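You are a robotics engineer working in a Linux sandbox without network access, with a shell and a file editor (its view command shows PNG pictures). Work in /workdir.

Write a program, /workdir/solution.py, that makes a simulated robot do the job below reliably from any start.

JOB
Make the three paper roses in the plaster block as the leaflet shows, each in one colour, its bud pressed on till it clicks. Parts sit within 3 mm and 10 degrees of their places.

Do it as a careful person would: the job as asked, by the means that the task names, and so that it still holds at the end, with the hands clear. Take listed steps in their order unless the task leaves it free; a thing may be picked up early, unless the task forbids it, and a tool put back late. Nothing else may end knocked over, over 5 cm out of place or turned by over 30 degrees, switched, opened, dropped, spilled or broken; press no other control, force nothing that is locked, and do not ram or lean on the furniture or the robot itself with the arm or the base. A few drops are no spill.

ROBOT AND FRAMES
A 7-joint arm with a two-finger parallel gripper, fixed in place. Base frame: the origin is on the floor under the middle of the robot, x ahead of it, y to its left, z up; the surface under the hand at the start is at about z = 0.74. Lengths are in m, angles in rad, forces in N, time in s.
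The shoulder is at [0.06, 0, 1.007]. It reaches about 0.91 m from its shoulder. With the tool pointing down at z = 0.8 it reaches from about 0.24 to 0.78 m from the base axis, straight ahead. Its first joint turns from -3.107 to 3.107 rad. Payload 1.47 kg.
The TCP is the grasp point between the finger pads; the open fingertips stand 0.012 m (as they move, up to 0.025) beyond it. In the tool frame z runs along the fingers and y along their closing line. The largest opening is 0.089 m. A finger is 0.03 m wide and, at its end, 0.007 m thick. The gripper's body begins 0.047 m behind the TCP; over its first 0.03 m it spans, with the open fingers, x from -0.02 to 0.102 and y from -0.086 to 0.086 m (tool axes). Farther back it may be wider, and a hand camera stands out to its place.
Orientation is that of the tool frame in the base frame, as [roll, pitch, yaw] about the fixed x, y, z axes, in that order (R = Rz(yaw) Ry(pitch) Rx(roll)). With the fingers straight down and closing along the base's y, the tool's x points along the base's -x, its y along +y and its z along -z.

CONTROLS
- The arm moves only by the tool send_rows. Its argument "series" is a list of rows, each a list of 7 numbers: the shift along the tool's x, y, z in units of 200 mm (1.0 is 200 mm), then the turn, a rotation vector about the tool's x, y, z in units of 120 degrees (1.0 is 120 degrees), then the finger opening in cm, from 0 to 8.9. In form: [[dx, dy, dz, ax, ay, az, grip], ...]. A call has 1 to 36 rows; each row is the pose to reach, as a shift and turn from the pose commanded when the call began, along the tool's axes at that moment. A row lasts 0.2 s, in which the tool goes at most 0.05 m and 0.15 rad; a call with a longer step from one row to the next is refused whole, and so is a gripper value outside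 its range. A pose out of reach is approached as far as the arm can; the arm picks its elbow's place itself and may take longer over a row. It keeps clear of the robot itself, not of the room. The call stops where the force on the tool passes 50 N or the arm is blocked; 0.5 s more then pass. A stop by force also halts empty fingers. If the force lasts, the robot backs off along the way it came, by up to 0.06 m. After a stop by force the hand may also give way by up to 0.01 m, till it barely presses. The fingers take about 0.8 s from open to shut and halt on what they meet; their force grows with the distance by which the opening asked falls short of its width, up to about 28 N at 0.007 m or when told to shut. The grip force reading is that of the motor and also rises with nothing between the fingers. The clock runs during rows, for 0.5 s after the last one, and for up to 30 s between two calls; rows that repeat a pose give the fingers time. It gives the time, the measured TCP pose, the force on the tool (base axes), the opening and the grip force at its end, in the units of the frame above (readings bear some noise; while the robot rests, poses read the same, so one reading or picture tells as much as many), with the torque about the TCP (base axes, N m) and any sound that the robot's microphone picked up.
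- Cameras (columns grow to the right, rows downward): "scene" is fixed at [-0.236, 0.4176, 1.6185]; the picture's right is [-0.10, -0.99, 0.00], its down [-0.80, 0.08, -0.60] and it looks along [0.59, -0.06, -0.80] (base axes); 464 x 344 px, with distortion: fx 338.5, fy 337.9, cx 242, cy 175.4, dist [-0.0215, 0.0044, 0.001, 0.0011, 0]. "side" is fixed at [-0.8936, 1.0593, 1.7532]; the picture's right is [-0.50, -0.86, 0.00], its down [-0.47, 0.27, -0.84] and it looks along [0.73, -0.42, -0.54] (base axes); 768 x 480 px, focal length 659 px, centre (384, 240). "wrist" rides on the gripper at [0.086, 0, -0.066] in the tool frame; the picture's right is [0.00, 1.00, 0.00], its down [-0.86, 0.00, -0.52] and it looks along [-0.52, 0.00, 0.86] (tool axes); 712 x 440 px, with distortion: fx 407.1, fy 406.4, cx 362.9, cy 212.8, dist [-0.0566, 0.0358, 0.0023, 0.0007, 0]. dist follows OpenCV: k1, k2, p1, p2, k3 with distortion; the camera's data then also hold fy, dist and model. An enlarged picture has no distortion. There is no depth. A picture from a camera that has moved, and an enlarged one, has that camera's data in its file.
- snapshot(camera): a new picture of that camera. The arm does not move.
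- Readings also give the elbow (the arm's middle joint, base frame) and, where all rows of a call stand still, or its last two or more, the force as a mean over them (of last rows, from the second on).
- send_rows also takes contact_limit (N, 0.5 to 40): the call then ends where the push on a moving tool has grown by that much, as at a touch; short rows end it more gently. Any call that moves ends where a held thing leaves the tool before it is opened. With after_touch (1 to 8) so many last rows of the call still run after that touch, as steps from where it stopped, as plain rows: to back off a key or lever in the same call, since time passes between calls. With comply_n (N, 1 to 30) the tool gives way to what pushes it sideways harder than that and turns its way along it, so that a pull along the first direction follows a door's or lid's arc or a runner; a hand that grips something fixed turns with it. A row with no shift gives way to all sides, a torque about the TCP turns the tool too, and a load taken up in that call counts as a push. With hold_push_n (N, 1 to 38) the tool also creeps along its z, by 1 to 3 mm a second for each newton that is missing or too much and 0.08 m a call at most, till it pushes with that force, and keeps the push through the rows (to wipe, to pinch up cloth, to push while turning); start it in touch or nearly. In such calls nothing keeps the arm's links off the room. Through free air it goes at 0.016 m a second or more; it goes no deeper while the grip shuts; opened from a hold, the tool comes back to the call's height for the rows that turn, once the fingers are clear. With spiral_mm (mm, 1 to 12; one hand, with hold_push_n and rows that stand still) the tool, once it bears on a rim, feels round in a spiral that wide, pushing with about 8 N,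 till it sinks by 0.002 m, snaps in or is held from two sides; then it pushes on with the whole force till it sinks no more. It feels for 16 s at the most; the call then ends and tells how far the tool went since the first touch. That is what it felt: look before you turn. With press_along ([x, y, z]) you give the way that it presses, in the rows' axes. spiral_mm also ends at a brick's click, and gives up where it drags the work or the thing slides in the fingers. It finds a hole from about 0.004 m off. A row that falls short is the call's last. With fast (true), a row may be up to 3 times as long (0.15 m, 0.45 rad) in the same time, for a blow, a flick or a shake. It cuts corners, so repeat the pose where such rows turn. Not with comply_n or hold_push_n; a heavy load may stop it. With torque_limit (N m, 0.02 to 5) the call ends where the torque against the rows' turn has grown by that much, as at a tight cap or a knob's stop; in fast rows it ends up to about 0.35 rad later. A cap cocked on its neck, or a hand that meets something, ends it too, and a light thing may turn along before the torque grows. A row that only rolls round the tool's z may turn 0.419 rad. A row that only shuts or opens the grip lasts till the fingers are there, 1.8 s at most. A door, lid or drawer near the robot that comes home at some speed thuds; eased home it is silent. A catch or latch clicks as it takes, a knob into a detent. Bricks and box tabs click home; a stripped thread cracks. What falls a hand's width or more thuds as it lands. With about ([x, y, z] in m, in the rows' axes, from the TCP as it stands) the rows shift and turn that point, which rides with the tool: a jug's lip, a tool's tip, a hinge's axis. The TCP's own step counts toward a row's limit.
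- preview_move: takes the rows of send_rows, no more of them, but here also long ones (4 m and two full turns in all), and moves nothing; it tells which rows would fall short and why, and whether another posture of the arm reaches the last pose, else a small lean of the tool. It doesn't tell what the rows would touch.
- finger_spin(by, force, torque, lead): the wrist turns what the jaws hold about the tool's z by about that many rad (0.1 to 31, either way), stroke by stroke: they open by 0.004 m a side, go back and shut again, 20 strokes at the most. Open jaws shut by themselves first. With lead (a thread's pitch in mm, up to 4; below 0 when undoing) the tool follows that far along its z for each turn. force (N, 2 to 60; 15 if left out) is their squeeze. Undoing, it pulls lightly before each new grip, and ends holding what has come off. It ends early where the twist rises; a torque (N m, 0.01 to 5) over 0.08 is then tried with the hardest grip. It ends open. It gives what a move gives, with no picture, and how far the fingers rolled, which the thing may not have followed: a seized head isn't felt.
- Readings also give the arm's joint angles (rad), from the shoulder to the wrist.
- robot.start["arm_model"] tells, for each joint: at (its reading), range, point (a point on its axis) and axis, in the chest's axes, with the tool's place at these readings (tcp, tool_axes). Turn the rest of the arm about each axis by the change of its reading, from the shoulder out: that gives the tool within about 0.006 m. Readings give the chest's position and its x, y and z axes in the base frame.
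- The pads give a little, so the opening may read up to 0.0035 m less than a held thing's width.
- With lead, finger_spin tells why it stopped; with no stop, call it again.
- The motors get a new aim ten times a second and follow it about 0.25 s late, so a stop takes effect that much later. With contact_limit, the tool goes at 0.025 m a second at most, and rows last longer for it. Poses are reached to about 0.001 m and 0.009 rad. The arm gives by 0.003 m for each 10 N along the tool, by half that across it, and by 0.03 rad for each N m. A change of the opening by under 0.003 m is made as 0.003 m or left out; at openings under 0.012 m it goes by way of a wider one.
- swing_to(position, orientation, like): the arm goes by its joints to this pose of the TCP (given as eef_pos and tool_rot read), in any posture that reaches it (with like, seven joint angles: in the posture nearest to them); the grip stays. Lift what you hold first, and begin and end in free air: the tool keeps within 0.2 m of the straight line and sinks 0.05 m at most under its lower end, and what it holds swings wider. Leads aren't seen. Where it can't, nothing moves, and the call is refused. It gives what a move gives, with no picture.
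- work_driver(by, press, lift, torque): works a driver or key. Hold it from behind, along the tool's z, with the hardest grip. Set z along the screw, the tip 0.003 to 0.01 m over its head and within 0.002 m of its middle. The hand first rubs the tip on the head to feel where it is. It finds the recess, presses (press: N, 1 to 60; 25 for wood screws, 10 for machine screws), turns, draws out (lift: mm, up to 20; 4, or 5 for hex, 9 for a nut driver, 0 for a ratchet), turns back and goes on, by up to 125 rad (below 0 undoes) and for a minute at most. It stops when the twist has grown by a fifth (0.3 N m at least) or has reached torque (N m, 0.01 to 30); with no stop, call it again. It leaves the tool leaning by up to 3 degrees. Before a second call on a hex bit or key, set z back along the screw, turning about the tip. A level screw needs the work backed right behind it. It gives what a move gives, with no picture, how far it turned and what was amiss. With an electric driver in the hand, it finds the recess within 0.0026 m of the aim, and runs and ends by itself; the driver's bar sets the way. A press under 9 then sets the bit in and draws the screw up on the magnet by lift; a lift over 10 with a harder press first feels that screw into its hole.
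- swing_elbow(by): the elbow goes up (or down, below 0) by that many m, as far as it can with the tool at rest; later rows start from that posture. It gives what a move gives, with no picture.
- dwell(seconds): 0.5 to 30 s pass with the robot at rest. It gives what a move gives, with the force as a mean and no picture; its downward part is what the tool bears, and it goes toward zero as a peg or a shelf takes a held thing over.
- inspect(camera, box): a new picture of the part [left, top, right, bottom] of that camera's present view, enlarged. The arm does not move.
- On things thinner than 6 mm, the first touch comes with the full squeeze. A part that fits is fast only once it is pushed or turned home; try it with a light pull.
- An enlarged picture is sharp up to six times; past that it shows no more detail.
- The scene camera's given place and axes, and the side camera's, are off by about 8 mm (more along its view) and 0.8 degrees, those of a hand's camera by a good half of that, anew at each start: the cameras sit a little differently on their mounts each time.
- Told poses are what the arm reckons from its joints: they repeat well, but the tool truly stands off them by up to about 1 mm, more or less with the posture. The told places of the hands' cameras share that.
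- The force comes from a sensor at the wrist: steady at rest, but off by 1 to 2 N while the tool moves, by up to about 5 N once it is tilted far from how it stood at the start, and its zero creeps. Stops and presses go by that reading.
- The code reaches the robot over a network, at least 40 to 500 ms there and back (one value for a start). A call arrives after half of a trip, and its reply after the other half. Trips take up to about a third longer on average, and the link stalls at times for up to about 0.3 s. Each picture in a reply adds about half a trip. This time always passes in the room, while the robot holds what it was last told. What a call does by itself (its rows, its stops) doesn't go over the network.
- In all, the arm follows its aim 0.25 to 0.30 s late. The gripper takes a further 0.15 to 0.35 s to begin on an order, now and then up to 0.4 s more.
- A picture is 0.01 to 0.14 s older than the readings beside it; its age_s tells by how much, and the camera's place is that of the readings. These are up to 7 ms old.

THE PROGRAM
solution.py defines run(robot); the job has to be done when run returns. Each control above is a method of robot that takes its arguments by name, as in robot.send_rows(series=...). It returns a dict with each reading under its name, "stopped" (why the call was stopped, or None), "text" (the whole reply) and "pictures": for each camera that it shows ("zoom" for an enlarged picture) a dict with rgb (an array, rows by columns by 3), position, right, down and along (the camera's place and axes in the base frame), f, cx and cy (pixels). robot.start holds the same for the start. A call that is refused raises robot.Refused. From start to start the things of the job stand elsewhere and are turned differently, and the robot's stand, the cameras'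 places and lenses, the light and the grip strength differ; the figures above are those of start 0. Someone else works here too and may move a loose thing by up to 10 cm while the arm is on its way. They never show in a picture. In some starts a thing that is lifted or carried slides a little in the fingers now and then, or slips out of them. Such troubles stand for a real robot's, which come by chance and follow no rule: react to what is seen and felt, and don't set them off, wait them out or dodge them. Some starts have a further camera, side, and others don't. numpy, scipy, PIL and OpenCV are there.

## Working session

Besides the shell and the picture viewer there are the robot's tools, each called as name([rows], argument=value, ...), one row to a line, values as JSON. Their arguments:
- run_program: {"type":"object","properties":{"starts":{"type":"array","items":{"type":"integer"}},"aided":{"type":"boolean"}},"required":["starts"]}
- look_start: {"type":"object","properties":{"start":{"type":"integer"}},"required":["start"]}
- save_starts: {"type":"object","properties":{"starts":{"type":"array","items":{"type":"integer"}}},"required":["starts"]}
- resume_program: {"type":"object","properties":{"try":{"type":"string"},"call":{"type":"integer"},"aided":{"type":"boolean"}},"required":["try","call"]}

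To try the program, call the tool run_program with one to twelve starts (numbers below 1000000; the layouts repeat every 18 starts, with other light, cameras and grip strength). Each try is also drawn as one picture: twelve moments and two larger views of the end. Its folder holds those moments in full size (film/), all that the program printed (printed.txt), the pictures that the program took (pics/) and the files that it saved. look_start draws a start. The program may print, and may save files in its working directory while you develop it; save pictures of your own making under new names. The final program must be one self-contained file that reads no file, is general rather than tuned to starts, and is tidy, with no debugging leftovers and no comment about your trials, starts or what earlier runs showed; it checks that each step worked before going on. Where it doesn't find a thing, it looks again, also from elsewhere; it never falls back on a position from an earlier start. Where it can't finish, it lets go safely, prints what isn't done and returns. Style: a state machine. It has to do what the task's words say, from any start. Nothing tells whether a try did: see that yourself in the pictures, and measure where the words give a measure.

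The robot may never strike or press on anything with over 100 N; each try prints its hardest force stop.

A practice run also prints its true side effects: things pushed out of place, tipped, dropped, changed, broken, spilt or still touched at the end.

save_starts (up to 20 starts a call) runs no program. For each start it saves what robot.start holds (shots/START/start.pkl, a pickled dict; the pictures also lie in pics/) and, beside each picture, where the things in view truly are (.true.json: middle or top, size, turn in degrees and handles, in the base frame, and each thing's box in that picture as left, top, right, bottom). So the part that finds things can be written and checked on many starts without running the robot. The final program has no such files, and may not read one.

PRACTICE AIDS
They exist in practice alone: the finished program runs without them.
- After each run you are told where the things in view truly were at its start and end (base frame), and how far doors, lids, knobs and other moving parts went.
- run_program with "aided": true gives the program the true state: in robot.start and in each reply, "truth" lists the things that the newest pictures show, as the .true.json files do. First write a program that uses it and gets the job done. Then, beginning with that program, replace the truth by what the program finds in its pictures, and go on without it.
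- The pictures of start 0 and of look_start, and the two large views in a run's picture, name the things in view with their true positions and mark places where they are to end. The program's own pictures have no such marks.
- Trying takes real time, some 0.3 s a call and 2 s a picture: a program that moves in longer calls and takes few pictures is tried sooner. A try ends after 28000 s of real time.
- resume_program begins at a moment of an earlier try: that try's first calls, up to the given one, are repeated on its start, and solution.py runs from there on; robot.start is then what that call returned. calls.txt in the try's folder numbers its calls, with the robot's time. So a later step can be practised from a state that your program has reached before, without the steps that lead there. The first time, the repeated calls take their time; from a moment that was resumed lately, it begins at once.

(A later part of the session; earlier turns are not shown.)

```bash
cd /workdir && cat src/e_survey.py src/f_bench.py
```

```text
# ---------------------------------------------------------------- finding things on the bench

class Mosaic:
    """Colour classes of several views, laid on level planes of a grid."""

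    def __init__(self, views, low, high, cell):
        self.views, self.low, self.cell = views, np.array(low, float), cell
        self.shape = tuple(np.int32((np.array(high) - low) / cell))

    def place(self, index):
        return self.low + self.cell * np.array(index)

    def layers(self, height):
        """What each view shows at the cells of a plane."""
        corners = np.float32(list(itertools.product(*[(0, 20)] * 2)))
        for view in self.views:
            middle = (view.on_plane(view.centre, height)[:2] - self.low) / self.cell
            cells = np.float32(corners + np.rint(middle))
            pixels = view.project(np.column_stack([self.place(cells), np.full(4, height)]))
            warp = cv2.getPerspectiveTransform(cells[:, ::-1].copy(), np.float32(pixels))
            yield cv2.warpPerspective(view.classes, warp, self.shape[::-1],
                                      flags=cv2.INTER_NEAREST | cv2.WARP_INVERSE_MAP)

    def shares(self, height):
        """For each class, the share of the views that show it at each cell of a plane."""
        counts = np.zeros((8, *self.shape), np.float32)
        for layer in self.layers(height):
            counts += layer == np.arange(8)[:, None, None]
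        counts[HIDDEN] = 0
        return counts / np.maximum(counts.sum(axis=0), min(2, len(self.views)))

    def match(self, image, template, radius, angles):
        """Best place and turn of a template, a function of its own coordinates, and its score."""
        ticks = self.cell * np.arange(-int(radius / self.cell), int(radius / self.cell) + 1)
        x, y = np.meshgrid(ticks, ticks, indexing="ij")
        best = -np.inf, None, None
        for angle in angles:
            kernel = template(x * np.cos(angle) + y * np.sin(angle), y * np.cos(angle) - x * np.sin(angle))
            score = cv2.filter2D(image, -1, np.float32(kernel), borderType=cv2.BORDER_CONSTANT)
            peak = np.unravel_index(score.argmax(), score.shape)
            if score[peak] > best[0]:
                best = score[peak], self.place(peak), angle
        return best


def bench_mosaic(views, cell):
    return Mosaic(views, (-300, -900), (1100, 1000), cell)


def local_mosaic(views, centre, reach, cell):
    return Mosaic(views, centre[:2] - reach, centre[:2] + reach, cell)


def disc(radius):
    return cv2.getStructuringElement(cv2.MORPH_ELLIPSE, [2 * int(radius) + 1] * 2)


def find_block(views, top):
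    """Rough pose of the block's top face: a pale bar with nothing pale round it."""
    def bar(u, v):
        inner, outer = (abs(u) < 116) & (abs(v) < 27), (abs(u) < 140) & (abs(v) < 52)
        band = outer & ~((abs(u) < 124) & (abs(v) < 35))
        return inner / inner.sum() - band / band.sum()

    mosaic = bench_mosaic(views, 4.0)
    score, place, angle = mosaic.match(mosaic.shares(top)[CREAM], bar, 150, np.arange(0, 180, 4) * DEG)
    return Pose([*place, top], turn(Z * angle)) if score > 0.55 else None


def find_leaflet(views, block, table):
    """Pose of the leaflet's lower edge: a printed card near the block with bare table round its foot."""
    def card(u, v):
        inner = (abs(u) < 205) & (v > 4) & (v < 60)
        front = (abs(u) < 205) & (v < -4) & (v > -30)
        sides = (abs(u) > 225) & (abs(u) < 260) & (v > -30) & (v < 40)
        return inner / inner.sum() - 0.5 * front / front.sum() - 0.5 * sides / sides.sum()

    mosaic = local_mosaic(views, block.p, 600, 6.0)
    shares = mosaic.shares(table + 4)
    paper = shares[[CREAM, PINK, RED]].sum(axis=0) - shares[[WOOD, MAT]].sum(axis=0)
    angles = np.arctan2(block.p[1], block.p[0]) + np.arange(-160, -20, 3) * DEG
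    score, place, angle = mosaic.match(paper, card, 270, angles)
    if score < 1.35:
        return None
    rough = Pose([*place, table + 4], turn(Z * angle) @ turn(X * LEAFLET_SLOPE))
    prior = Prior(rough, turn(Z * angle), [10, 10, 1, 0.01, 0.01, 0.1])
    return fit(LEAFLET, CREAM, facing_views(views, rough.p, 4), rough, (15, 12, 8, 6, 4, 3), prior).pose


def facing_views(views, point, count):
    """The views that have a point nearest to their middle."""
    return sorted(views, key=lambda view: np.linalg.norm(view.project(point) - view.centre))[:count]


Spot = namedtuple("Spot", "colour middle radius standing")


def find_standing_stems(views, table):
    """Places where an upright line is green all along, and where a stem's shape fits."""
    mosaic = bench_mosaic(views, 2.0)
    heights = table + np.array([36, 50, 80, 92, 104, 112])
    score = cv2.GaussianBlur(sum(mosaic.shares(z)[GREEN] for z in heights) / len(heights), (0, 0), 0.7)
    spots = []
    while score.max() > 0.55:
        peak = np.unravel_index(score.argmax(), score.shape)
        cv2.circle(score, [int(v) for v in peak[::-1]], 15, 0, -1)
        foot = np.r_[mosaic.place(peak), table + MAT_THICKNESS]
        found = recognise_standing(facing_views(views, foot + STEM.middle, 3), foot)
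        if found.detail > 0.6:
            spots.append(Spot(GREEN, found.pose(STEM.middle), 30.0, True))
    return spots


def find_spots(mosaic, table):
    """Small patches of the parts' colours, each with the radius of the largest circle that it holds."""
    height, cell = table + 18, mosaic.cell
    shares, spots = mosaic.shares(height), []
    for colour in (GREEN, RED, CREAM, PINK):
        mask = cv2.morphologyEx(np.uint8(shares[colour] > 0.55), cv2.MORPH_OPEN, disc(2.5 / cell))
        mask = cv2.morphologyEx(mask, cv2.MORPH_CLOSE, disc(5 / cell))
        _, labels, stats, _ = cv2.connectedComponentsWithStats(mask)
        mask[stats[labels, cv2.CC_STAT_AREA] * cell ** 2 > 8000] = 0
        depth = cv2.distanceTransform(mask, cv2.DIST_L2, 5) * cell
        room = cv2.GaussianBlur(depth, (0, 0), 3 / cell)
        while room.max() > 3.5:
            peak = np.unravel_index(room.argmax(), room.shape)
            spots.append(Spot(colour, np.r_[mosaic.place(peak), height], max(float(depth[peak]), 3.0), False))
            cv2.circle(room, [int(v) for v in peak[::-1]], int((1.2 * depth[peak] + 6) / cell), 0, -1)
    return spots


def find_hole(view, guess, reach):
    """Pixel of the dark spot on the pale block within so many mm of a guessed point, or None."""
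    scale, pixel = view.scale(guess), view.project(guess)
    half = int((reach + 8) * scale)
    if not view.contains(pixel, half):
        return None
    corner = np.int32(pixel) - half
    window = np.s_[corner[1]:corner[1] + 2 * half + 1, corner[0]:corner[0] + 2 * half + 1]
    grey = view.smooth[window].mean(axis=2)
    ground = cv2.morphologyEx(grey, cv2.MORPH_CLOSE, np.ones([int(5 * scale) * 2 + 1] * 2))
    darkness = np.clip((0.9 - grey / np.maximum(ground, 1)) / 0.35, 0, 1)
    count, labels, stats, middles = cv2.connectedComponentsWithStats(np.uint8(darkness > 0.1))
    for k in sorted(range(1, count), key=lambda k: np.linalg.norm(middles[k] - half)):
        spot = cv2.dilate(np.uint8(labels == k), np.ones((3, 3))) > 0
        around = (cv2.dilate(np.uint8(spot), np.ones([int(3 * scale) * 2 + 1] * 2)) > 0) & ~spot
        if (15 < darkness[spot].sum() / scale ** 2 < 70 and max(stats[k, 2:4]) < 11 * scale + 3
                and np.mean(view.classes[window][around] == CREAM) > 0.85):
            moments = cv2.moments(darkness * spot)
            return corner + np.array([moments["m10"], moments["m01"]]) / moments["m00"]
    return None


def calibrate(eye, views, block):
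    """Sets the camera's mount from the block's holes; gives the block's pose, or None if too few agree."""
    def unpack(x):
        return (Pose(CAMERA.p + x[:3], turn(x[3:6]) @ CAMERA.R),
                Pose(block.p + x[6:9], turn(Z * x[9]) @ block.R))

    def misses(x):
        mount, top = unpack(x)
        errors = [view.project(top(hole * X), view.tool * mount) - pixel for view, hole, pixel in spots]
        return np.r_[np.ravel(errors) / 0.5, x / [6, 6, 6, 0.012, 0.012, 0.012, 20, 20, 4, 0.2]]

    x, top = np.zeros(10), block
    for reach in (16, 6):
        spots = [(view, hole, find_hole(view, top(hole * X), reach)) for view in views for hole in HOLES]
        spots = [spot for spot in spots if spot[2] is not None]
        if len(spots) < 10:
            return None
        x = least_squares(misses, x, loss="soft_l1", x_scale=[1, 1, 1, .002, .002, .002, 1, 1, 1, .01]).x
        eye.mount, top = unpack(x)
    return top if np.median(abs(misses(x)[:-10])) < 1.5 else None
# ---------------------------------------------------------------- what is known of the bench

Part = namedtuple("Part", "shape colour pose")


def balls(points, radius):
    points = np.reshape(points, (-1, 3))
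    return np.column_stack([points, np.broadcast_to(radius, len(points))])


def lattice(spacing, *spans):
    ticks = [np.linspace(low, high, int(np.ceil((high - low) / spacing)) + 1) for low, high in spans]
    return np.array(list(itertools.product(*ticks)))


ROBOT_BODY = np.r_[balls(lattice(35, (-125, -125), (180, 180), (740, 1500)), 35),
                   balls(lattice(35, (60, 60), (0, 0), (740, 1010)), 70)]


class Bench:
    """The places of the things, and the room that they leave for the hand. Obstacles are balls."""

    def __init__(self, block):
        self.block = block
        self.table = block.p[2] - BLOCK_SIZE[2]
        self.leaflet = None
        self.spots = []
        self.roses = [[], [], []]
        self.mosaic, self.mats, self.free = None, None, None

    def update(self, views):
        """Maps the mats and the loose parts anew."""
        self.leaflet = find_leaflet(views, self.block, self.table) or self.leaflet
        self.blank(views)
        self.mosaic = bench_mosaic(views, 2.0)
        mat = np.uint8(self.mosaic.shares(self.table + MAT_THICKNESS)[MAT] > 0.7)
        self.free = cv2.morphologyEx(mat, cv2.MORPH_OPEN, disc(3))
        count, labels, stats, _ = cv2.connectedComponentsWithStats(self.free)
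        self.mats = np.zeros_like(mat)
        for k in range(1, count):
            frame = cv2.minAreaRect(cv2.findNonZero(np.uint8(labels == k)))
            if stats[k, cv2.CC_STAT_AREA] > max(0.6 * np.prod(frame[1]), 8000):
                cv2.fillConvexPoly(self.mats, np.int32(np.rint(cv2.boxPoints(frame))), 1)
        self.mats = 2 * (cv2.distanceTransform(self.mats, cv2.DIST_L2, 5)
                         - cv2.distanceTransform(1 - self.mats, cv2.DIST_L2, 5))
        stems = find_standing_stems(views, self.table)
        for view in views:
            view.hide([stem.middle - STEM.middle + lattice(70, (-25, 25), (-25, 25), (45, 75)) for stem in stems],
                      GREEN)
        self.spots = stems + find_spots(self.mosaic, self.table)

    def blank(self, views):
        """Takes the block, the roses and the leaflet out of the views' colour classes."""
        bodies = [self.block(lattice(300, (-121, 121), (-32, 32), (-50, 2)))]
        bodies += [part.pose(1.1 * (part.shape.skin - part.shape.middle) + part.shape.middle)
                   for rose in self.roses for part in rose]
        if self.leaflet:
            bodies.append(self.leaflet(lattice(500, (-214, 214), (-4, 345), (0, 0))))
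            bodies.append(self.leaflet.p + lattice(500, (-214, 214), (0, 190), (0, 0))
                          @ (self.leaflet.R @ turn(-X * LEAFLET_SLOPE)).T)
        for view in views:
            view.hide(bodies)

    def on_mat(self, points):
        """How far points lie within the edge of a mat; below 0 outside."""
        index = np.rint((np.asarray(points)[..., :2] - self.mosaic.low) / self.mosaic.cell)
        index = np.clip(index, 0, np.array(self.mosaic.shape) - 1).astype(int)
        return self.mats[index[..., 0], index[..., 1]]

    def floor(self, points):
        return self.table + MAT_THICKNESS * (self.on_mat(points) > -2)

    def free_places(self, shoulder, radius):
        """A few places on the mats with room for a part, within easy reach."""
        cells = self.mosaic.place(np.moveaxis(np.indices(self.mosaic.shape), 0, -1))
        room = cv2.distanceTransform(self.free, cv2.DIST_L2, 5) * self.mosaic.cell
        for spot in self.spots:
            room = np.minimum(room, np.linalg.norm(cells - spot.middle[:2], axis=2) - spot.radius)
        reach = np.linalg.norm(cells - shoulder[:2], axis=2)
        score = np.where(room > radius + 8, np.minimum(room, radius + 35) - 0.15 * abs(reach - 520), -np.inf)
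        places = []
        while len(places) < 5 and score.max() > -np.inf:
            place = cells[np.unravel_index(score.argmax(), score.shape)]
            places.append(np.r_[place, self.table + MAT_THICKNESS])
            score[np.linalg.norm(cells - place, axis=2) < 60] = -np.inf
        return places

    def move_block(self, block):
        change = block * self.block.inverse()
        self.roses = [[part._replace(pose=change * part.pose) for part in rose] for rose in self.roses]
        self.block = block

    def obstacles(self, without=None):
        """All that is known to stand on the table, but for the low things round a point."""
        shell = lattice(9, (-113, 113), (-24, 24), (-45, -5))
        shell = shell[(abs(shell[:, 0]) > 112) | (abs(shell[:, 1]) > 23) | (shell[:, 2] > -6)]
        found = [ROBOT_BODY, balls(self.block(shell), 10)]
        if self.leaflet:
            found.append(balls(self.leaflet(lattice(14, (-210, 210), (0, 335), (0, 0))), 13))
        found += [balls(part.pose(part.shape.skin), 0.3) for rose in self.roses for part in rose]
        for spot in self.spots:
            gap = np.inf if without is None else np.linalg.norm((spot.middle - without)[:2])
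            if spot.standing and gap > 15:
                found.append(balls(spot.middle + np.outer([-55, -10, 25, 45, 63], Z), [16, 36, 12, 12, 12]))
            elif not spot.standing and gap > 60 and self.on_mat(spot.middle) > -200:
                found.append(balls(spot.middle - 4 * Z, max(spot.radius, 11) + 6))
        return np.concatenate(found)

    def clutter(self, views, part):
        """Pegs, sockets and other parts that close views show round a part, as short posts."""
        middle = part.pose(part.shape.middle)
        mosaic = local_mosaic(views, middle, 66, 1.5)
        cells = mosaic.place(np.moveaxis(np.indices(mosaic.shape), 0, -1))
        cells = np.dstack([cells, np.full(mosaic.shape, self.table + 18)])
        outline = part.pose(part.shape.middle + 1.08 * (part.shape.skin - part.shape.middle))
        foreign, bare = np.zeros((2, *mosaic.shape), bool)
        for view in views:
            pixels = view.project(cells)
            classes = np.where(view.sample(view.outline_mask([outline]), pixels), HIDDEN,
                               view.sample(view.classes, pixels))
            wood = self.on_mat(view.on_plane(pixels, self.table + MAT_THICKNESS)) > 7
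            thing = (classes >= GREEN) | (classes == WOOD) & wood
            foreign |= thing
            bare |= ~thing & (classes != HIDDEN)
        posts = cv2.morphologyEx(np.uint8(foreign & ~bare), cv2.MORPH_OPEN, np.ones((3, 3))) > 0
        return balls([cells[::2, ::2][posts[::2, ::2]] + Z * z for z in (-8, 0, 7)], 3)

    def clearance(self, obstacles, tool, opening, load=None):
        """The least gap between the hand, with its load (points in the tool frame), and the things."""
        boxes = np.r_[finger_boxes(opening), BODY_BOXES]
        ends = tool(corners(boxes).reshape(-1, 3))
        if load is not None:
            boxes = np.r_[boxes, [np.column_stack([load.min(axis=0), load.max(axis=0)])]]
            ends = np.r_[ends, tool(load)]
        points = tool.local(obstacles[:, :3])
        near = np.all((points > boxes[..., 0].min(axis=0) - 60) & (points < boxes[..., 1].max(axis=0) + 60), axis=1)
        gaps = box_distance(points[near], boxes) - obstacles[near, 3]
        return min(np.min(ends[:, 2] - self.floor(ends)), np.min(gaps, initial=45.0))
```

```bash
cd /workdir && cat src/g_motion.py src/h_grasp.py
```

```text
# ---------------------------------------------------------------- moving about

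class Setback(Exception):
    """A step did not go as planned."""


class Pilot:
    """Takes the hand from place to place without touching anything."""

    MARGIN = 25.0

    def __init__(self, arm, eye, bench):
        self.arm, self.kin, self.eye, self.bench = arm, arm.kin, eye, bench
        self.load = None

    def forearm_gap(self, obstacles, joints):
        points = self.kin.forward(joints)[1]
        return np.min(cdist(np.linspace(points[3], points[5], 6), obstacles[:, :3]) - obstacles[:, 3]) - 60

    def gap(self, obstacles, tool, joints):
        """The least gap between the things and the hand or the forearm."""
        return min(self.forearm_gap(obstacles, joints),
                   self.bench.clearance(obstacles, tool, self.arm.opening, self.load))

    def roomy(self, obstacles, tool, margin):
        """Whether the arm can stand at a pose with this gap."""
        return any(self.gap(obstacles, tool, joints) >= margin for joints in self.kin.postures(tool))

    def reaches(self, obstacles, tool):
        return any(self.forearm_gap(obstacles, joints) > 10 for joints in self.kin.postures(tool))

    def line(self, obstacles, start, goal, joints, widening=0.0):
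        """Joint angles after a straight move, or None unless the gap keeps up with that at its ends."""
        length = start.distance(goal) + 150 * start.angle(goal)
        shares, gaps = np.linspace(0, 1, int(length / 15) + 2), []
        for share in shares:
            tool = start.toward(goal, share)
            joints = self.kin.solve(tool, joints)
            if joints is None:
                return None
            gaps.append(self.gap(obstacles, tool, joints))
        needed = np.minimum(gaps[0] + widening * length * shares, gaps[-1] + widening * length * (1 - shares))
        return joints if np.all(gaps > np.minimum(needed, self.MARGIN) - 2) else None

    def arc_is_free(self, obstacles, first, last):
        postures = np.linspace(first, last, int(abs(last - first).max() / 0.06) + 2)
        return all(self.gap(obstacles, self.kin.forward(q)[0], q) > self.MARGIN for q in postures)

    def exit(self, obstacles, tool, joints, height):
        """A pose, with its joint angles, that lifts the hand straight to a height over the table."""
        points = np.r_[corners(finger_boxes(self.arm.opening)).reshape(-1, 3), corners(BODY_BOXES).reshape(-1, 3)]
        points = points if self.load is None else np.r_[points, self.load]
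        rise = max(0.0, self.bench.table + height - tool(points)[:, 2].min())
        for inward in (0, 0.3, 0.7, -0.3):
            above = tool.shifted(rise * (Z - inward * heading(self.kin.azimuth(tool.p))))
            reached = self.line(obstacles, tool, above, joints)
            if reached is not None:
                return above, reached
        return None

    def travel(self, goal, without=None):
        """Goes straight to a near pose; else up, over by the joints and down."""
        obstacles, here = self.bench.obstacles(without), self.arm.aim
        if here.distance(goal) < 250 and here.angle(goal) < 1 and self.line(
                obstacles, here, goal, self.arm.joints, 0.2) is not None:
            return self.slide(goal)
        postures = self.kin.postures(goal)
        for heights in ((90, 90), (90, 190), (190, 90), (190, 190), (260, 260), (330, 260), (260, 330), (330, 330)):
            out = self.exit(obstacles, here, self.arm.joints, heights[0])
            for joints in postures if out else ():
                over = self.exit(obstacles, goal, joints, heights[1])
                if over and self.arc_is_free(obstacles, out[1], over[1]):
                    self.slide(out[0])
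                    self.sweep(*over)
                    return self.slide(goal)
        raise Setback("there is no free way")

    def sweep(self, goal, joints):
        """Moves by the joints, in pieces that are short enough to keep to the checked path."""
        pieces = np.linspace(self.arm.joints, joints, int(abs(joints - self.arm.joints).max() / 1.3) + 2)
        for posture in pieces[1:-1]:
            self.arm.swing(self.kin.forward(posture)[0], posture)
            if self.arm.reply["stopped"]:
                raise Setback(self.arm.reply["stopped"])
        if not self.arm.swing(goal, joints):
            raise Setback(self.arm.reply["stopped"] or "the arm did not get there")

    def slide(self, goal, step=35.0):
        if self.arm.aim.distance(goal) + 100 * self.arm.aim.angle(goal) > 0.2:
            self.follow([(goal, step)])

    def follow(self, legs):
        if not self.arm.follow(legs, rest=1):
            raise Setback(self.arm.reply["stopped"] or "the arm did not get there")

    def look_at(self, point, radius, slant=0.0):
        """Two close pictures of a point from above, a hand's width apart."""
        obstacles, out = self.bench.obstacles(), self.kin.azimuth(point)
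        for distance, pitch, side in itertools.product((250, 300, 360), (0, 12, -15), (0, 45, -45, 90, -90)):
            axes = hand_axes(out + side * DEG, NADIR - slant + pitch * DEG)
            pair = [self.eye.facing(point, axes, distance, (aside, -25)) for aside in (55, -55)]
            if all(self.roomy(obstacles, tool, self.MARGIN + 5) for tool in pair):
                return [self.picture(tool, point, radius) for tool in sorted(pair, key=self.arm.aim.distance)]
        raise Setback("there is no place to look from")

    def picture(self, tool, point, radius):
        self.travel(tool)
        return self.eye.close(point, radius, self.load)

    def peeks(self, tool, point, radius):
        """Poses near one of the tool, in its attitude, that show a point from its left and its right."""
        obstacles, found = self.bench.obstacles(), []
        back = -unit((tool.R[:, 0] + tool.axis) * [1, 1, 0])
        for side in (1, -1, 0):
            for aside, up, behind in ((30, 30, 30), (30, 40, 40), (30, 60, 15), (30, 80, 0), (45, 10, 60),
                                      (35, 5, 90), (50, 30, 60), (30, 15, 115), (50, 60, 60)):
                pose = tool.shifted(up * Z + behind * back + side * aside * tool.R[:, 1])
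                if (len(found) < 2 and self.eye.sees(pose, point, radius, self.load)
                        and self.roomy(obstacles, pose, 8)):
                    found.append(pose)
                    break
        return sorted(found, key=self.arm.aim.distance)
# ---------------------------------------------------------------- choosing grasps

Grasp = namedtuple("Grasp", "pose size width cost family")
Placing = namedtuple("Placing", "pose tool cost")
RELEASE = 8.0
MAX_DROP = 8


def grasp_at(tips, axes, size, width, cost, *family):
    """A grasp in the part's frame, from the middle of the fingertips.

    The part gives from its size to the width. Grasps of one family differ only by the part's symmetry.
    """
    return Grasp(Pose(tips - finger_reach(width) * axes[:, 2], axes), size, width, cost, family)


def bowl_grasps(shape):
    """Across the rim; the calyx only by two of its points."""
    width = {CALYX: 52.7, LARGE: 52.3, MEDIUM: 40.5, SMALL: 28.0}[shape]
    for side in range(30, 390, 60 if shape is CALYX else 15):
        for pitch, depth in [(0, 4.5)] + [(pitch, 7) for pitch in (0, 15, -15, 30, -30, 45, -45, 60, -60)]:
            axes = hand_axes(side * DEG, pitch * DEG)
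            yield grasp_at(shape.height * Z + depth * axes[:, 2], axes, 2 * shape.span, width,
                           abs(pitch) / 15 + 0.3 * (side % 60 != 30) + 7 - depth, side % 60, pitch, depth)


def stem_grasps():
    """By the spike, with the leaves out of the camera's way."""
    for side, pitch in itertools.product((90, 70, 110, 50, 130, -90, -70, -110, -50, -130), (0, 15, -15, 30, 45)):
        yield grasp_at((COLLAR + 4 + 6.5 * abs(np.tan(pitch * DEG))) * Z, hand_axes(side * DEG, pitch * DEG), 20, 4,
                       abs(pitch) / 15 + abs(abs(side) - 90) / 60, side, pitch)


def bud_grasps():
    """By its upper half. Each is given by the finger's corner that is nearest to the bud's base."""
    for side in range(0, 360, 15):
        for pitch, beyond in ((90, 5), (90, 3), (78, 0), (45, 0), (30, -4), (15, -9), (0, -15)):
            axes = hand_axes(side * DEG, pitch * DEG)
            corner = beyond * heading(side * DEG) + (13 if pitch > 30 else 16) * Z
            yield grasp_at(corner + 15 * axes[:, 0], axes, 15.6, 15, (5 - beyond) / 4 if pitch > 45 else pitch / 15,
                           pitch, beyond)
        axes = hand_axes(side * DEG, -90 * DEG)
        yield grasp_at(14 * Z + 5 * axes[:, 2], axes, 15.6, 15, 2)


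GRASPS = {STEM: list(stem_grasps()), BUD: list(bud_grasps()),
          **{shape: list(bowl_grasps(shape)) for shape in (CALYX, LARGE, MEDIUM, SMALL)}}


def face_up(pose):
    """The pose of a round part, spun so that its x axis is as high as it can be."""
    return Pose(pose.p, pose.R @ turn(Z * np.arctan2(pose.R[2, 1], pose.R[2, 0])))


def picks(bench, obstacles, part):
    """The free grasps of a part, each with its cost and the opening to come with, the best first."""
    obstacles = obstacles[np.linalg.norm(obstacles[:, :3] - part.pose.p, axis=1) < 420]
    found = []
    for grasp in GRASPS[part.shape]:
        tool = part.pose * grasp.pose
        slant = np.pi - tool.tilt
        if slant > 65 * DEG:
            continue
        options = []
        for spare in (12, 7):
            gap = min(bench.clearance(obstacles, tool.shifted(-back * tool.axis), opening) for back, opening in
                      ((0, grasp.width), (0, grasp.size + spare), (20, grasp.size + spare), (45, grasp.size + spare)))
            options.append((max(0.0, 4 - gap) + (12 - spare) / 5, gap, grasp.size + spare))
            if gap > 4:
                break
        penalty, gap, opening = min(options)
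        if gap > 0.5:
            found.append((grasp.cost + penalty + slant / (30 * DEG), grasp, opening))
    return sorted(found, key=lambda pick: pick[0])


def strain(joints):
    """A cost for postures near the ends of the joints' ranges or near a straight wrist."""
    excess = [1.3 - joints[3], joints[3] - 2.6, 0.5 - abs(joints[5]), joints[5] - 2.3, abs(joints[6]) - 2.3]
    return abs(joints[4]) / 2 + 4 * np.maximum(excess, 0).sum()


def placings(pilot, obstacles, targets, held, width):
    """The ways to bring a held part to one of its target poses, or so far over it that the fingers fit."""
    kin, found = pilot.kin, []
    for target in targets:
        for drop in range(MAX_DROP + 1):
            pose = target.shifted(drop * Z)
            tool = pose * held.inverse()
            if min(pilot.bench.clearance(obstacles, tool, opening) for opening in (width, width + RELEASE)) > 2:
                break
        else:
            continue
        postures = kin.postures(tool)
        if postures and kin.postures(tool.shifted(70 * Z)):
            joints = postures[0]
            room = pilot.bench.clearance(obstacles, tool.shifted(40 * Z), width)
            forearm = pilot.forearm_gap(obstacles, joints)
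            if forearm > 10:
                found.append(Placing(pose, tool, drop / 2 + strain(joints) + max(0.0, 35 - min(room, forearm)) / 8))
    return sorted(found, key=lambda placing: placing.cost)


def resting_way(pilot, shape, held):
    """The best way to lay a held part on a free place: a bowl as upright as can be, others on their side."""
    bench, obstacles, found = pilot.bench, pilot.bench.obstacles(), []
    for rank, place in enumerate(bench.free_places(pilot.kin.shoulder, shape.radius)):
        for side, share in itertools.product(np.arange(0, 360, 30) * DEG, (1, 0.75, 0.5, 0.25)):
            axes = hand_axes(side) @ held.R
            wanted = Z if isinstance(shape, Bowl) else unit(axes[:, 2] * [1, 1, 0] + 1e-6 * X)
            angle = np.arccos(np.clip(axes[:, 2] @ wanted, -1, 1))
            axes = turn(unit(np.cross(axes[:, 2], wanted)) * angle * share) @ axes
            pose = Pose(place - axes @ shape.middle, axes)
            pose = pose.shifted((place[2] - pose(shape.skin)[:, 2].min()) * Z)
            inward = max(0.0, -pose.axis @ heading(pilot.kin.azimuth(place)))
            found.append((rank + (1 - share) * angle / (5 * DEG) + 6 * inward, pose))
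    best = None
    for cost, pose in sorted(found, key=lambda entry: entry[0]):
        if best and cost >= best.cost:
            break
        for way in placings(pilot, obstacles, [pose], held, pilot.arm.opening):
            if best is None or cost + way.cost < best.cost:
                best = way._replace(cost=cost + way.cost)
    return best
```

```bash
cd /workdir && cat src/i_job.py
```

```text
# ---------------------------------------------------------------- the job

Step = namedtuple("Step", "shape colour rose")
LAYERS = (CALYX, LARGE, MEDIUM, SMALL, BUD)
STEPS = [Step(shape, GREEN if shape in (STEM, CALYX) else colour, rose)
         for shape in (STEM, *LAYERS) for rose, colour in enumerate((RED, CREAM, PINK))]
SPOT_RADIUS = {STEM: 6, CALYX: 17.5, LARGE: 26, MEDIUM: 19.5, SMALL: 13, BUD: 8}
TABLE = 740.0
HOLE_DEPTH = 35.0
TRIES = 8


class Job:
    """The state machine. Each state is a method that returns the next one."""

    def __init__(self, robot):
        self.arm = Arm(robot)
        self.eye = Eye(self.arm)
        self.bench = self.pilot = None
        self.steps = list(STEPS)
        self.setbacks, self.trouble, self.tried = 0, None, []
        self.part = self.views = self.held = self.placing = None

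    def run(self):
        state = self.survey
        while state:
            try:
                state = state()
            except (Setback, self.arm.robot.Refused) as trouble:
                self.trouble = trouble
                self.setbacks += 1
                state = self.recover if self.setbacks <= TRIES and self.pilot else self.give_up

    @property
    def step(self):
        return self.steps[0]

    @property
    def rose(self):
        return self.bench.roses[self.step.rose]

    # ------------------------------------------------------------ states

    def survey(self):
        """Pictures of the whole bench from an arc round the robot."""
        arm, kin = self.arm, self.arm.kin
        poses = [self.eye.facing([*kin.shoulder[:2], TABLE] + 530 * heading(side),
                                 hand_axes(side + 90 * DEG, 23 * DEG), 450, (0, -62))
                 for side in np.arange(-78, 105, 13) * DEG]
        if self.pilot:
            self.pilot.travel(poses[0])
        else:
            arm.move(Pose([*arm.aim.p[:2], max(arm.aim.p[2], TABLE + 350)], arm.aim.R))
            if not any(arm.swing(poses[0], joints) for joints in kin.postures(poses[0])):
                raise Setback("the arm does not reach the place to look from")
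        self.views = []
        for pose in poses:
            arm.move(pose, rest=1)
            self.views.append(self.eye.wide())
        if not self.pilot:
            return self.calibrate
        self.bench.update(self.views)
        return self.locate

    def calibrate(self):
        """Finds the block, and with its holes the true mount of the camera."""
        self.eye.palette = Palette(self.views)
        block = find_block(self.views, TABLE + BLOCK_SIZE[2])
        if block is None:
            raise Setback("the block is not to be seen")
        bench = Bench(block)
        bench.update(self.views)
        pilot, out, views = Pilot(self.arm, self.eye, bench), self.arm.kin.azimuth(block.p), []
        for side, pitch, distance in ((90, 31, 300), (90, 0, 170), (45, 0, 230), (0, 10, 200), (-45, 0, 230),
                                      (-90, 0, 170), (-90, 31, 300)):
            pose = self.eye.facing(block.p, hand_axes(out + side * DEG, pitch * DEG), distance)
            if pilot.roomy(bench.obstacles(), pose, pilot.MARGIN):
                pilot.travel(pose)
                views.append(self.eye.wide())
        for view in self.views:
            view.forget()
        block = calibrate(self.eye, self.views + views, block)
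        if block is None:
            raise Setback("the block's holes are not to be seen")
        if block.R[:, 0] @ heading(out + 90 * DEG) > 0:
            block = block * Pose(0 * Z, turn(Z * np.pi))
        for view in self.views:
            view.forget()
        self.bench = Bench(block)
        self.bench.update(self.views)
        self.pilot = Pilot(self.arm, self.eye, self.bench)
        return self.locate

    def locate(self):
        """Looks closely at the likely spots till the step's part is among them."""
        shape, colour, _ = self.step
        for spot in self.candidates():
            self.views = self.pilot.look_at(spot.middle, 78 if spot.standing else 62, 14 * DEG * spot.standing)
            self.bench.blank(self.views)
            pose = self.identify(spot)
            if pose:
                self.bench.spots = [other for other in self.bench.spots if other is not spot]
                self.part = Part(shape, colour, pose)
                return self.grasp
        raise Setback("the part is not to be seen")

    def grasp(self):
        """Takes the part, if possible with a grasp that also lets it be fitted."""
        arm, pilot, (shape, colour, pose) = self.arm, self.pilot, self.part
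        grasp, opening = self.choose_grasp()
        tool = pose * grasp.pose
        self.tried.append(tool)
        arm.set_grip(opening)
        pilot.travel(tool.shifted(-45 * tool.axis), pose(shape.middle))
        view = self.eye.close(pose(SPIKE.middle if shape is STEM else shape.middle), 45)
        found = fit(shape, colour, [view], pose, CLOSE, Prior(pose, np.eye(3), [2, 2, 1, 0.03, 0.03, 0.05]))
        if found.support < 0.45:
            raise Setback("the part is no longer where it was")
        tool = tool.shifted(found.pose(grasp.pose.p) - tool.p)
        pilot.slide(tool.shifted(-25 * tool.axis), 20)
        if not arm.feel(tool, 3, 4):
            raise Setback("the fingers met something on the way to the part")
        arm.set_grip(0)
        if abs(arm.opening - grasp.width) > 3.5:
            raise Setback("the fingers did not close on the part")
        self.carry(arm.pose.inverse() * found.pose)
        pilot.follow([(tool.shifted(15 * Z), 5), (tool.shifted(55 * Z), 20)])
        self.measure_held()
        return self.align

    def align(self):
        """Measures the target and the held part from beside the place, in the attitude for fitting."""
        shape = self.step.shape
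        point = self.hole() if shape is STEM else self.rose[0].pose(STEM.height * Z)
        for self.placing in self.placings():
            tool = self.placing.tool.shifted(self.entry() * Z)
            peeks = self.pilot.peeks(tool, point, 7)
            if len(peeks) == 2:
                break
        else:
            return self.set_down
        views = [self.pilot.picture(pose, point - (0 if shape is STEM else 15) * Z, 38) for pose in peeks]
        if shape is STEM:
            self.measure_block(views)
        else:
            self.measure_rose(views)
        self.measure_held()
        self.placing = min(self.placings(), key=lambda way: way.tool.angle(tool), default=None)
        if self.placing is None or self.placing.tool.angle(tool) > 20 * DEG:
            raise Setback("the part has shifted in the fingers")
        return self.insert

    def insert(self):
        """Lowers the part into or onto its place; where it meets a rim, it tries beside."""
        arm, pose = self.arm, self.placing.pose
        over = pose.shifted((self.entry() + 3) * Z)
        for aside in [0 * Z] + [1.3 * heading(side * DEG) for side in (0, 180, 60, 240, 120, 300)]:
            self.bring(over.shifted(aside))
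            arm.feel(arm.aim.shifted(-9 * Z), 1, 3)
            self.check_held()
            if over.p[2] - (arm.pose * self.held).p[2] > 7:
                break
        else:
            raise Setback("the part does not go into its place")
        arm.clicked = False
        arm.feel(Pose([*self.hole()[:2], pose.p[2]], pose.R) * self.held.inverse(), 2, 5)
        self.check_held()
        if (arm.pose * self.held).p[2] - pose.p[2] > 4:
            raise Setback("the part sticks on its way down")
        return self.release

    def release(self):
        """Lets the part settle on its seat and draws the hand off."""
        shape, colour, _ = self.step
        self.shift_rose((self.hole() - self.rose[-1].pose.p) * [1, 1, 0] if self.rose else 0 * Z)
        self.rose.append(Part(shape, colour, self.seats()[0]))
        self.let_go(Z)
        return self.press if shape is BUD else self.verify

    def press(self):
        """Pushes the bud with the shut fingertips till it clicks, and sets the rose upright by it."""
        arm, pilot, bud = self.arm, self.pilot, self.rose[-1]
        top = bud.pose(BUD.height * Z) + finger_reach(0) * Z
        sides = arm.kin.azimuth(top) + np.array([0, 45, -45, 90, -90]) * DEG
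        poses = [Pose(top + 15 * Z, hand_axes(side)) for side in sides]
        arm.set_grip(0)
        above = next((pose for pose in poses if pilot.roomy(self.bench.obstacles(), pose, 8)), None)
        if above is None:
            raise Setback("the bud can't be reached from above")
        pilot.travel(above)
        if arm.feel(above.shifted(-19 * Z), 1, 3) or arm.aim.p[2] > top[2] + 5:
            self.rose.pop()
            raise Setback("the bud is not on its spike")
        touch = arm.aim
        for force in range(9, 35, 4):
            if not arm.clicked:
                arm.feel(touch.shifted(-0.35 * force * Z), 0.7, 36)
        if not arm.clicked:
            self.rose.pop()
            raise Setback("the bud does not click")
        arm.move(touch.shifted(2 * Z), 1.5)
        arm.set_grip(0)
        return self.verify

    def verify(self):
        """Looks whether the part sits where it should."""
        shape, colour, pose = self.rose[-1]
        if shape is BUD:
            self.pilot.slide(self.arm.aim.shifted(40 * Z))
            self.arm.set_grip(50)
            shape, colour, pose = self.rose[-2]
        point = pose((STEM.height - 15) * Z if shape is STEM else shape.middle)
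        views = [self.pilot.picture(tool, point, 40) for tool in self.pilot.peeks(self.arm.aim.shifted(-30 * Z), point, 10)]
        found = fit(shape, colour, views, pose, WIDE)
        if found.support < 0.45:
            self.rose.pop()
            raise Setback("the part is not on its place")
        self.shift_rose((found.pose.p - pose.p) * [1, 1, 0])
        self.steps.pop(0)
        self.setbacks, self.tried = 0, []
        return self.locate if self.steps else self.finish

    def set_down(self):
        """Lays the part on a free place, from where it can be taken with a better grasp."""
        arm, (shape, colour, _) = self.arm, self.step
        way = resting_way(self.pilot, shape, self.held)
        if way is None:
            raise Setback("there is no place to lay the part down")
        self.pilot.travel(way.tool.shifted(40 * Z))
        self.pilot.slide(way.tool.shifted(12 * Z), 15)
        arm.feel(way.tool.shifted(-2 * Z), 1, 2.5)
        middle = (arm.pose * self.held)(shape.middle)
        self.let_go(Z)
        self.bench.spots.append(Spot(colour, middle, SPOT_RADIUS[shape], False))
        return self.locate

    def recover(self):
        """Gets the hand clear and goes on from what it holds."""
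        arm = self.arm
        if self.held is None or arm.opening < 2:
            self.let_go(-arm.aim.axis)
            return self.survey
        arm.move(arm.aim.shifted(45 * Z), 10, rest=1)
        self.measure_held()
        return self.align if self.setbacks % 3 else self.set_down

    def finish(self):
        self.pilot.slide(self.arm.aim.shifted(60 * Z))
        print("The three roses are made.")

    def give_up(self):
        print(f"Not done: {len(self.steps)} parts are not fitted ({self.trouble}).")

    # ------------------------------------------------------------ what the states share

    def candidates(self):
        """The spots that may be the step's part, the likeliest first."""
        shape, colour, _ = self.step

        def doubt(spot):
            size = 0 if spot.standing else abs(np.log(spot.radius / SPOT_RADIUS[shape])) + (shape is STEM)
            return size + max(0.0, -self.bench.on_mat(spot.middle) - 60) / 200

        spots = [spot for spot in self.bench.spots if spot.colour == colour and spot.standing <= (shape is STEM)]
        return [spot for spot in sorted(spots, key=doubt) if doubt(spot) < 1.5][:4]

    def identify(self, spot):
        """The pose of the step's part if the views show it at or near a spot."""
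        shape, colour, _ = self.step
        if spot.standing:
            found = recognise_standing(self.views, spot.middle - STEM.middle)
            return found.pose if found.detail > 0.5 else None
        near = [other for other in find_spots(local_mosaic(self.views, spot.middle, 60, 1.0), self.bench.table)
                if other.colour == colour]
        for other in sorted(near, key=lambda other: np.linalg.norm(other.middle - spot.middle))[:2]:
            found = recognise(shape, colour, self.views, other.middle)
            if found.support > (0.45 if shape is BUD else 0.6) and colour_share(shape, colour, self.views, found.pose) > 0.7:
                return face_up(found.pose) if shape is BUD else found.pose
        return None

    def hole(self):
        return self.bench.block(HOLES[self.step.rose] * X)

    def seats(self):
        """The poses, all alike, that the step's part is to end in."""
        shape, block = self.step.shape, self.bench.block
        if shape is STEM:
            return [Pose(self.hole() - HOLE_DEPTH * Z, block.R)]
        level = LAYERS.index(shape)
        spins = np.arange(0, 360, 15) if shape is BUD else np.arange(0, 360, 60) + 30 * (level % 2)
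        return [Pose(self.rose[0].pose((COLLAR + level * Bowl.HUB) * Z), block.R @ turn(Z * spin * DEG))
                for spin in spins]

    def entry(self):
        """How far over the place where it is let go the part first meets its hole or its spike."""
        if self.step.shape is STEM:
            return HOLE_DEPTH
        return self.rose[0].pose(STEM.height * Z)[2] - self.placing.pose.p[2]

    def choose_grasp(self):
        """The grasp, with the opening to come with, that is best for taking and fitting together."""
        shape, _, pose = self.part
        known = self.bench.obstacles(pose(shape.middle))
        near = known if shape is STEM else np.r_[known, self.bench.clutter(self.views, self.part)]
        best, fitting = (np.inf, None, None), {}
        for cost, grasp, opening in picks(self.bench, near, self.part):
            tool = pose * grasp.pose
            cost += 4 * sum(tool.distance(old) < 30 and tool.angle(old) < 25 * DEG for old in self.tried)
            if cost + fitting.get(grasp.family, 0) < best[0] and all(
                    self.pilot.reaches(known, tool.shifted(by)) for by in (0 * Z, -45 * tool.axis, 55 * Z)):
                if grasp.family not in fitting:
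                    ways = placings(self.pilot, known, self.seats(), grasp.pose.inverse(), grasp.width)
                    fitting[grasp.family] = ways[0].cost if ways else 12
                best = min(best, (cost + fitting[grasp.family], grasp, opening), key=lambda entry: entry[0])
        if best[1] is None:
            raise Setback("the fingers can't get at the part")
        return best[1:]

    def placings(self):
        return placings(self.pilot, self.bench.obstacles(), self.seats(), self.held, self.arm.opening)

    def carry(self, held):
        self.held = held
        self.pilot.load = held and held(self.step.shape.skin)

    def let_go(self, away):
        """Opens the fingers a little, if they are shut, and draws the hand off."""
        if self.arm.grip == 0:
            self.arm.set_grip(self.arm.opening + RELEASE + 2)
        self.carry(None)
        clear = self.arm.aim.shifted(20 * away)
        self.pilot.follow([(clear, 7), (clear.shifted(30 * Z), 15)])

    def check_held(self):
        if self.arm.opening < 2:
            raise Setback("the part has slipped out")

    def measure_held(self):
        """Fits the part as it sits in the fingers."""
        shape, colour, _ = self.step
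        self.check_held()
        tool = self.arm.pose
        pose = tool * self.held
        view = self.eye.close(pose(shape.middle), shape.radius + 6)
        prior = Prior(pose, tool.R, [2, 0.7, 1.5, 0.03, 0.08, 0.06])
        found = fit(shape, colour, [view], pose, WIDE, prior, isinstance(shape, Bowl))
        if found.support < 0.45:
            raise Setback("the part is not in the fingers as it should be")
        self.carry(view.tool.inverse() * found.pose)

    def measure_block(self, views):
        block = self.bench.block
        found = fit(BLOCK, None, views, block, CLOSE, Prior(block, np.eye(3), [2, 2, 0.7, 1e-4, 1e-4, 0.005]))
        if found.detail < 0.4:
            raise Setback("the hole is not where it was")
        self.bench.move_block(found.pose)

    def measure_rose(self, views):
        """Finds the rose's top part, and from there its spike."""
        shape, colour, pose = self.rose[-1]
        found = fit(shape, colour, views, pose, WIDE, Prior(pose, np.eye(3), [3, 3, 1, 0.03, 0.03, 0.05]))
        if found.support < 0.4:
            raise Setback("the rose is not as it was left")
        point = COLLAR * Z if shape is STEM else 0 * Z
        self.shift_rose(found.pose(point) - pose(point))
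        stem = self.rose[0].pose
        spike = fit(SPIKE, None, views, stem, FINE, Prior(stem, np.eye(3), [0.7, 0.7, 0.7, 0.005, 0.005, 1e-3]),
                    screens=[(part.shape, part.pose) for part in self.rose[1:]])
        if spike.support > 0.5:
            self.shift_rose(spike.pose(STEM.height * Z) - stem(STEM.height * Z))

    def shift_rose(self, by):
        self.rose[:] = [part._replace(pose=part.pose.shifted(by)) for part in self.rose]

    def bring(self, pose):
        """Brings the held part over to a pose; where the joints stick short of it, comes from the other side."""
        goal, aim = pose * self.held.inverse(), self.arm.aim
        level = max(aim.p[2], goal.p[2])
        self.pilot.follow([(Pose([*aim.p[:2], level], aim.R), 10), (Pose([*goal.p[:2], level], goal.R), 20), (goal, 12)])
        for _ in range(3):
            miss = (pose.p - (self.arm.pose * self.held).p) * [1, 1, 0]
            if np.linalg.norm(miss) < 0.5:
                break
            self.pilot.follow([(goal.shifted(3 * unit(miss)), 3), (goal.shifted(3 * unit(miss)), 3), (goal, 1.5)])


def run(robot):
    Job(robot).run()
```

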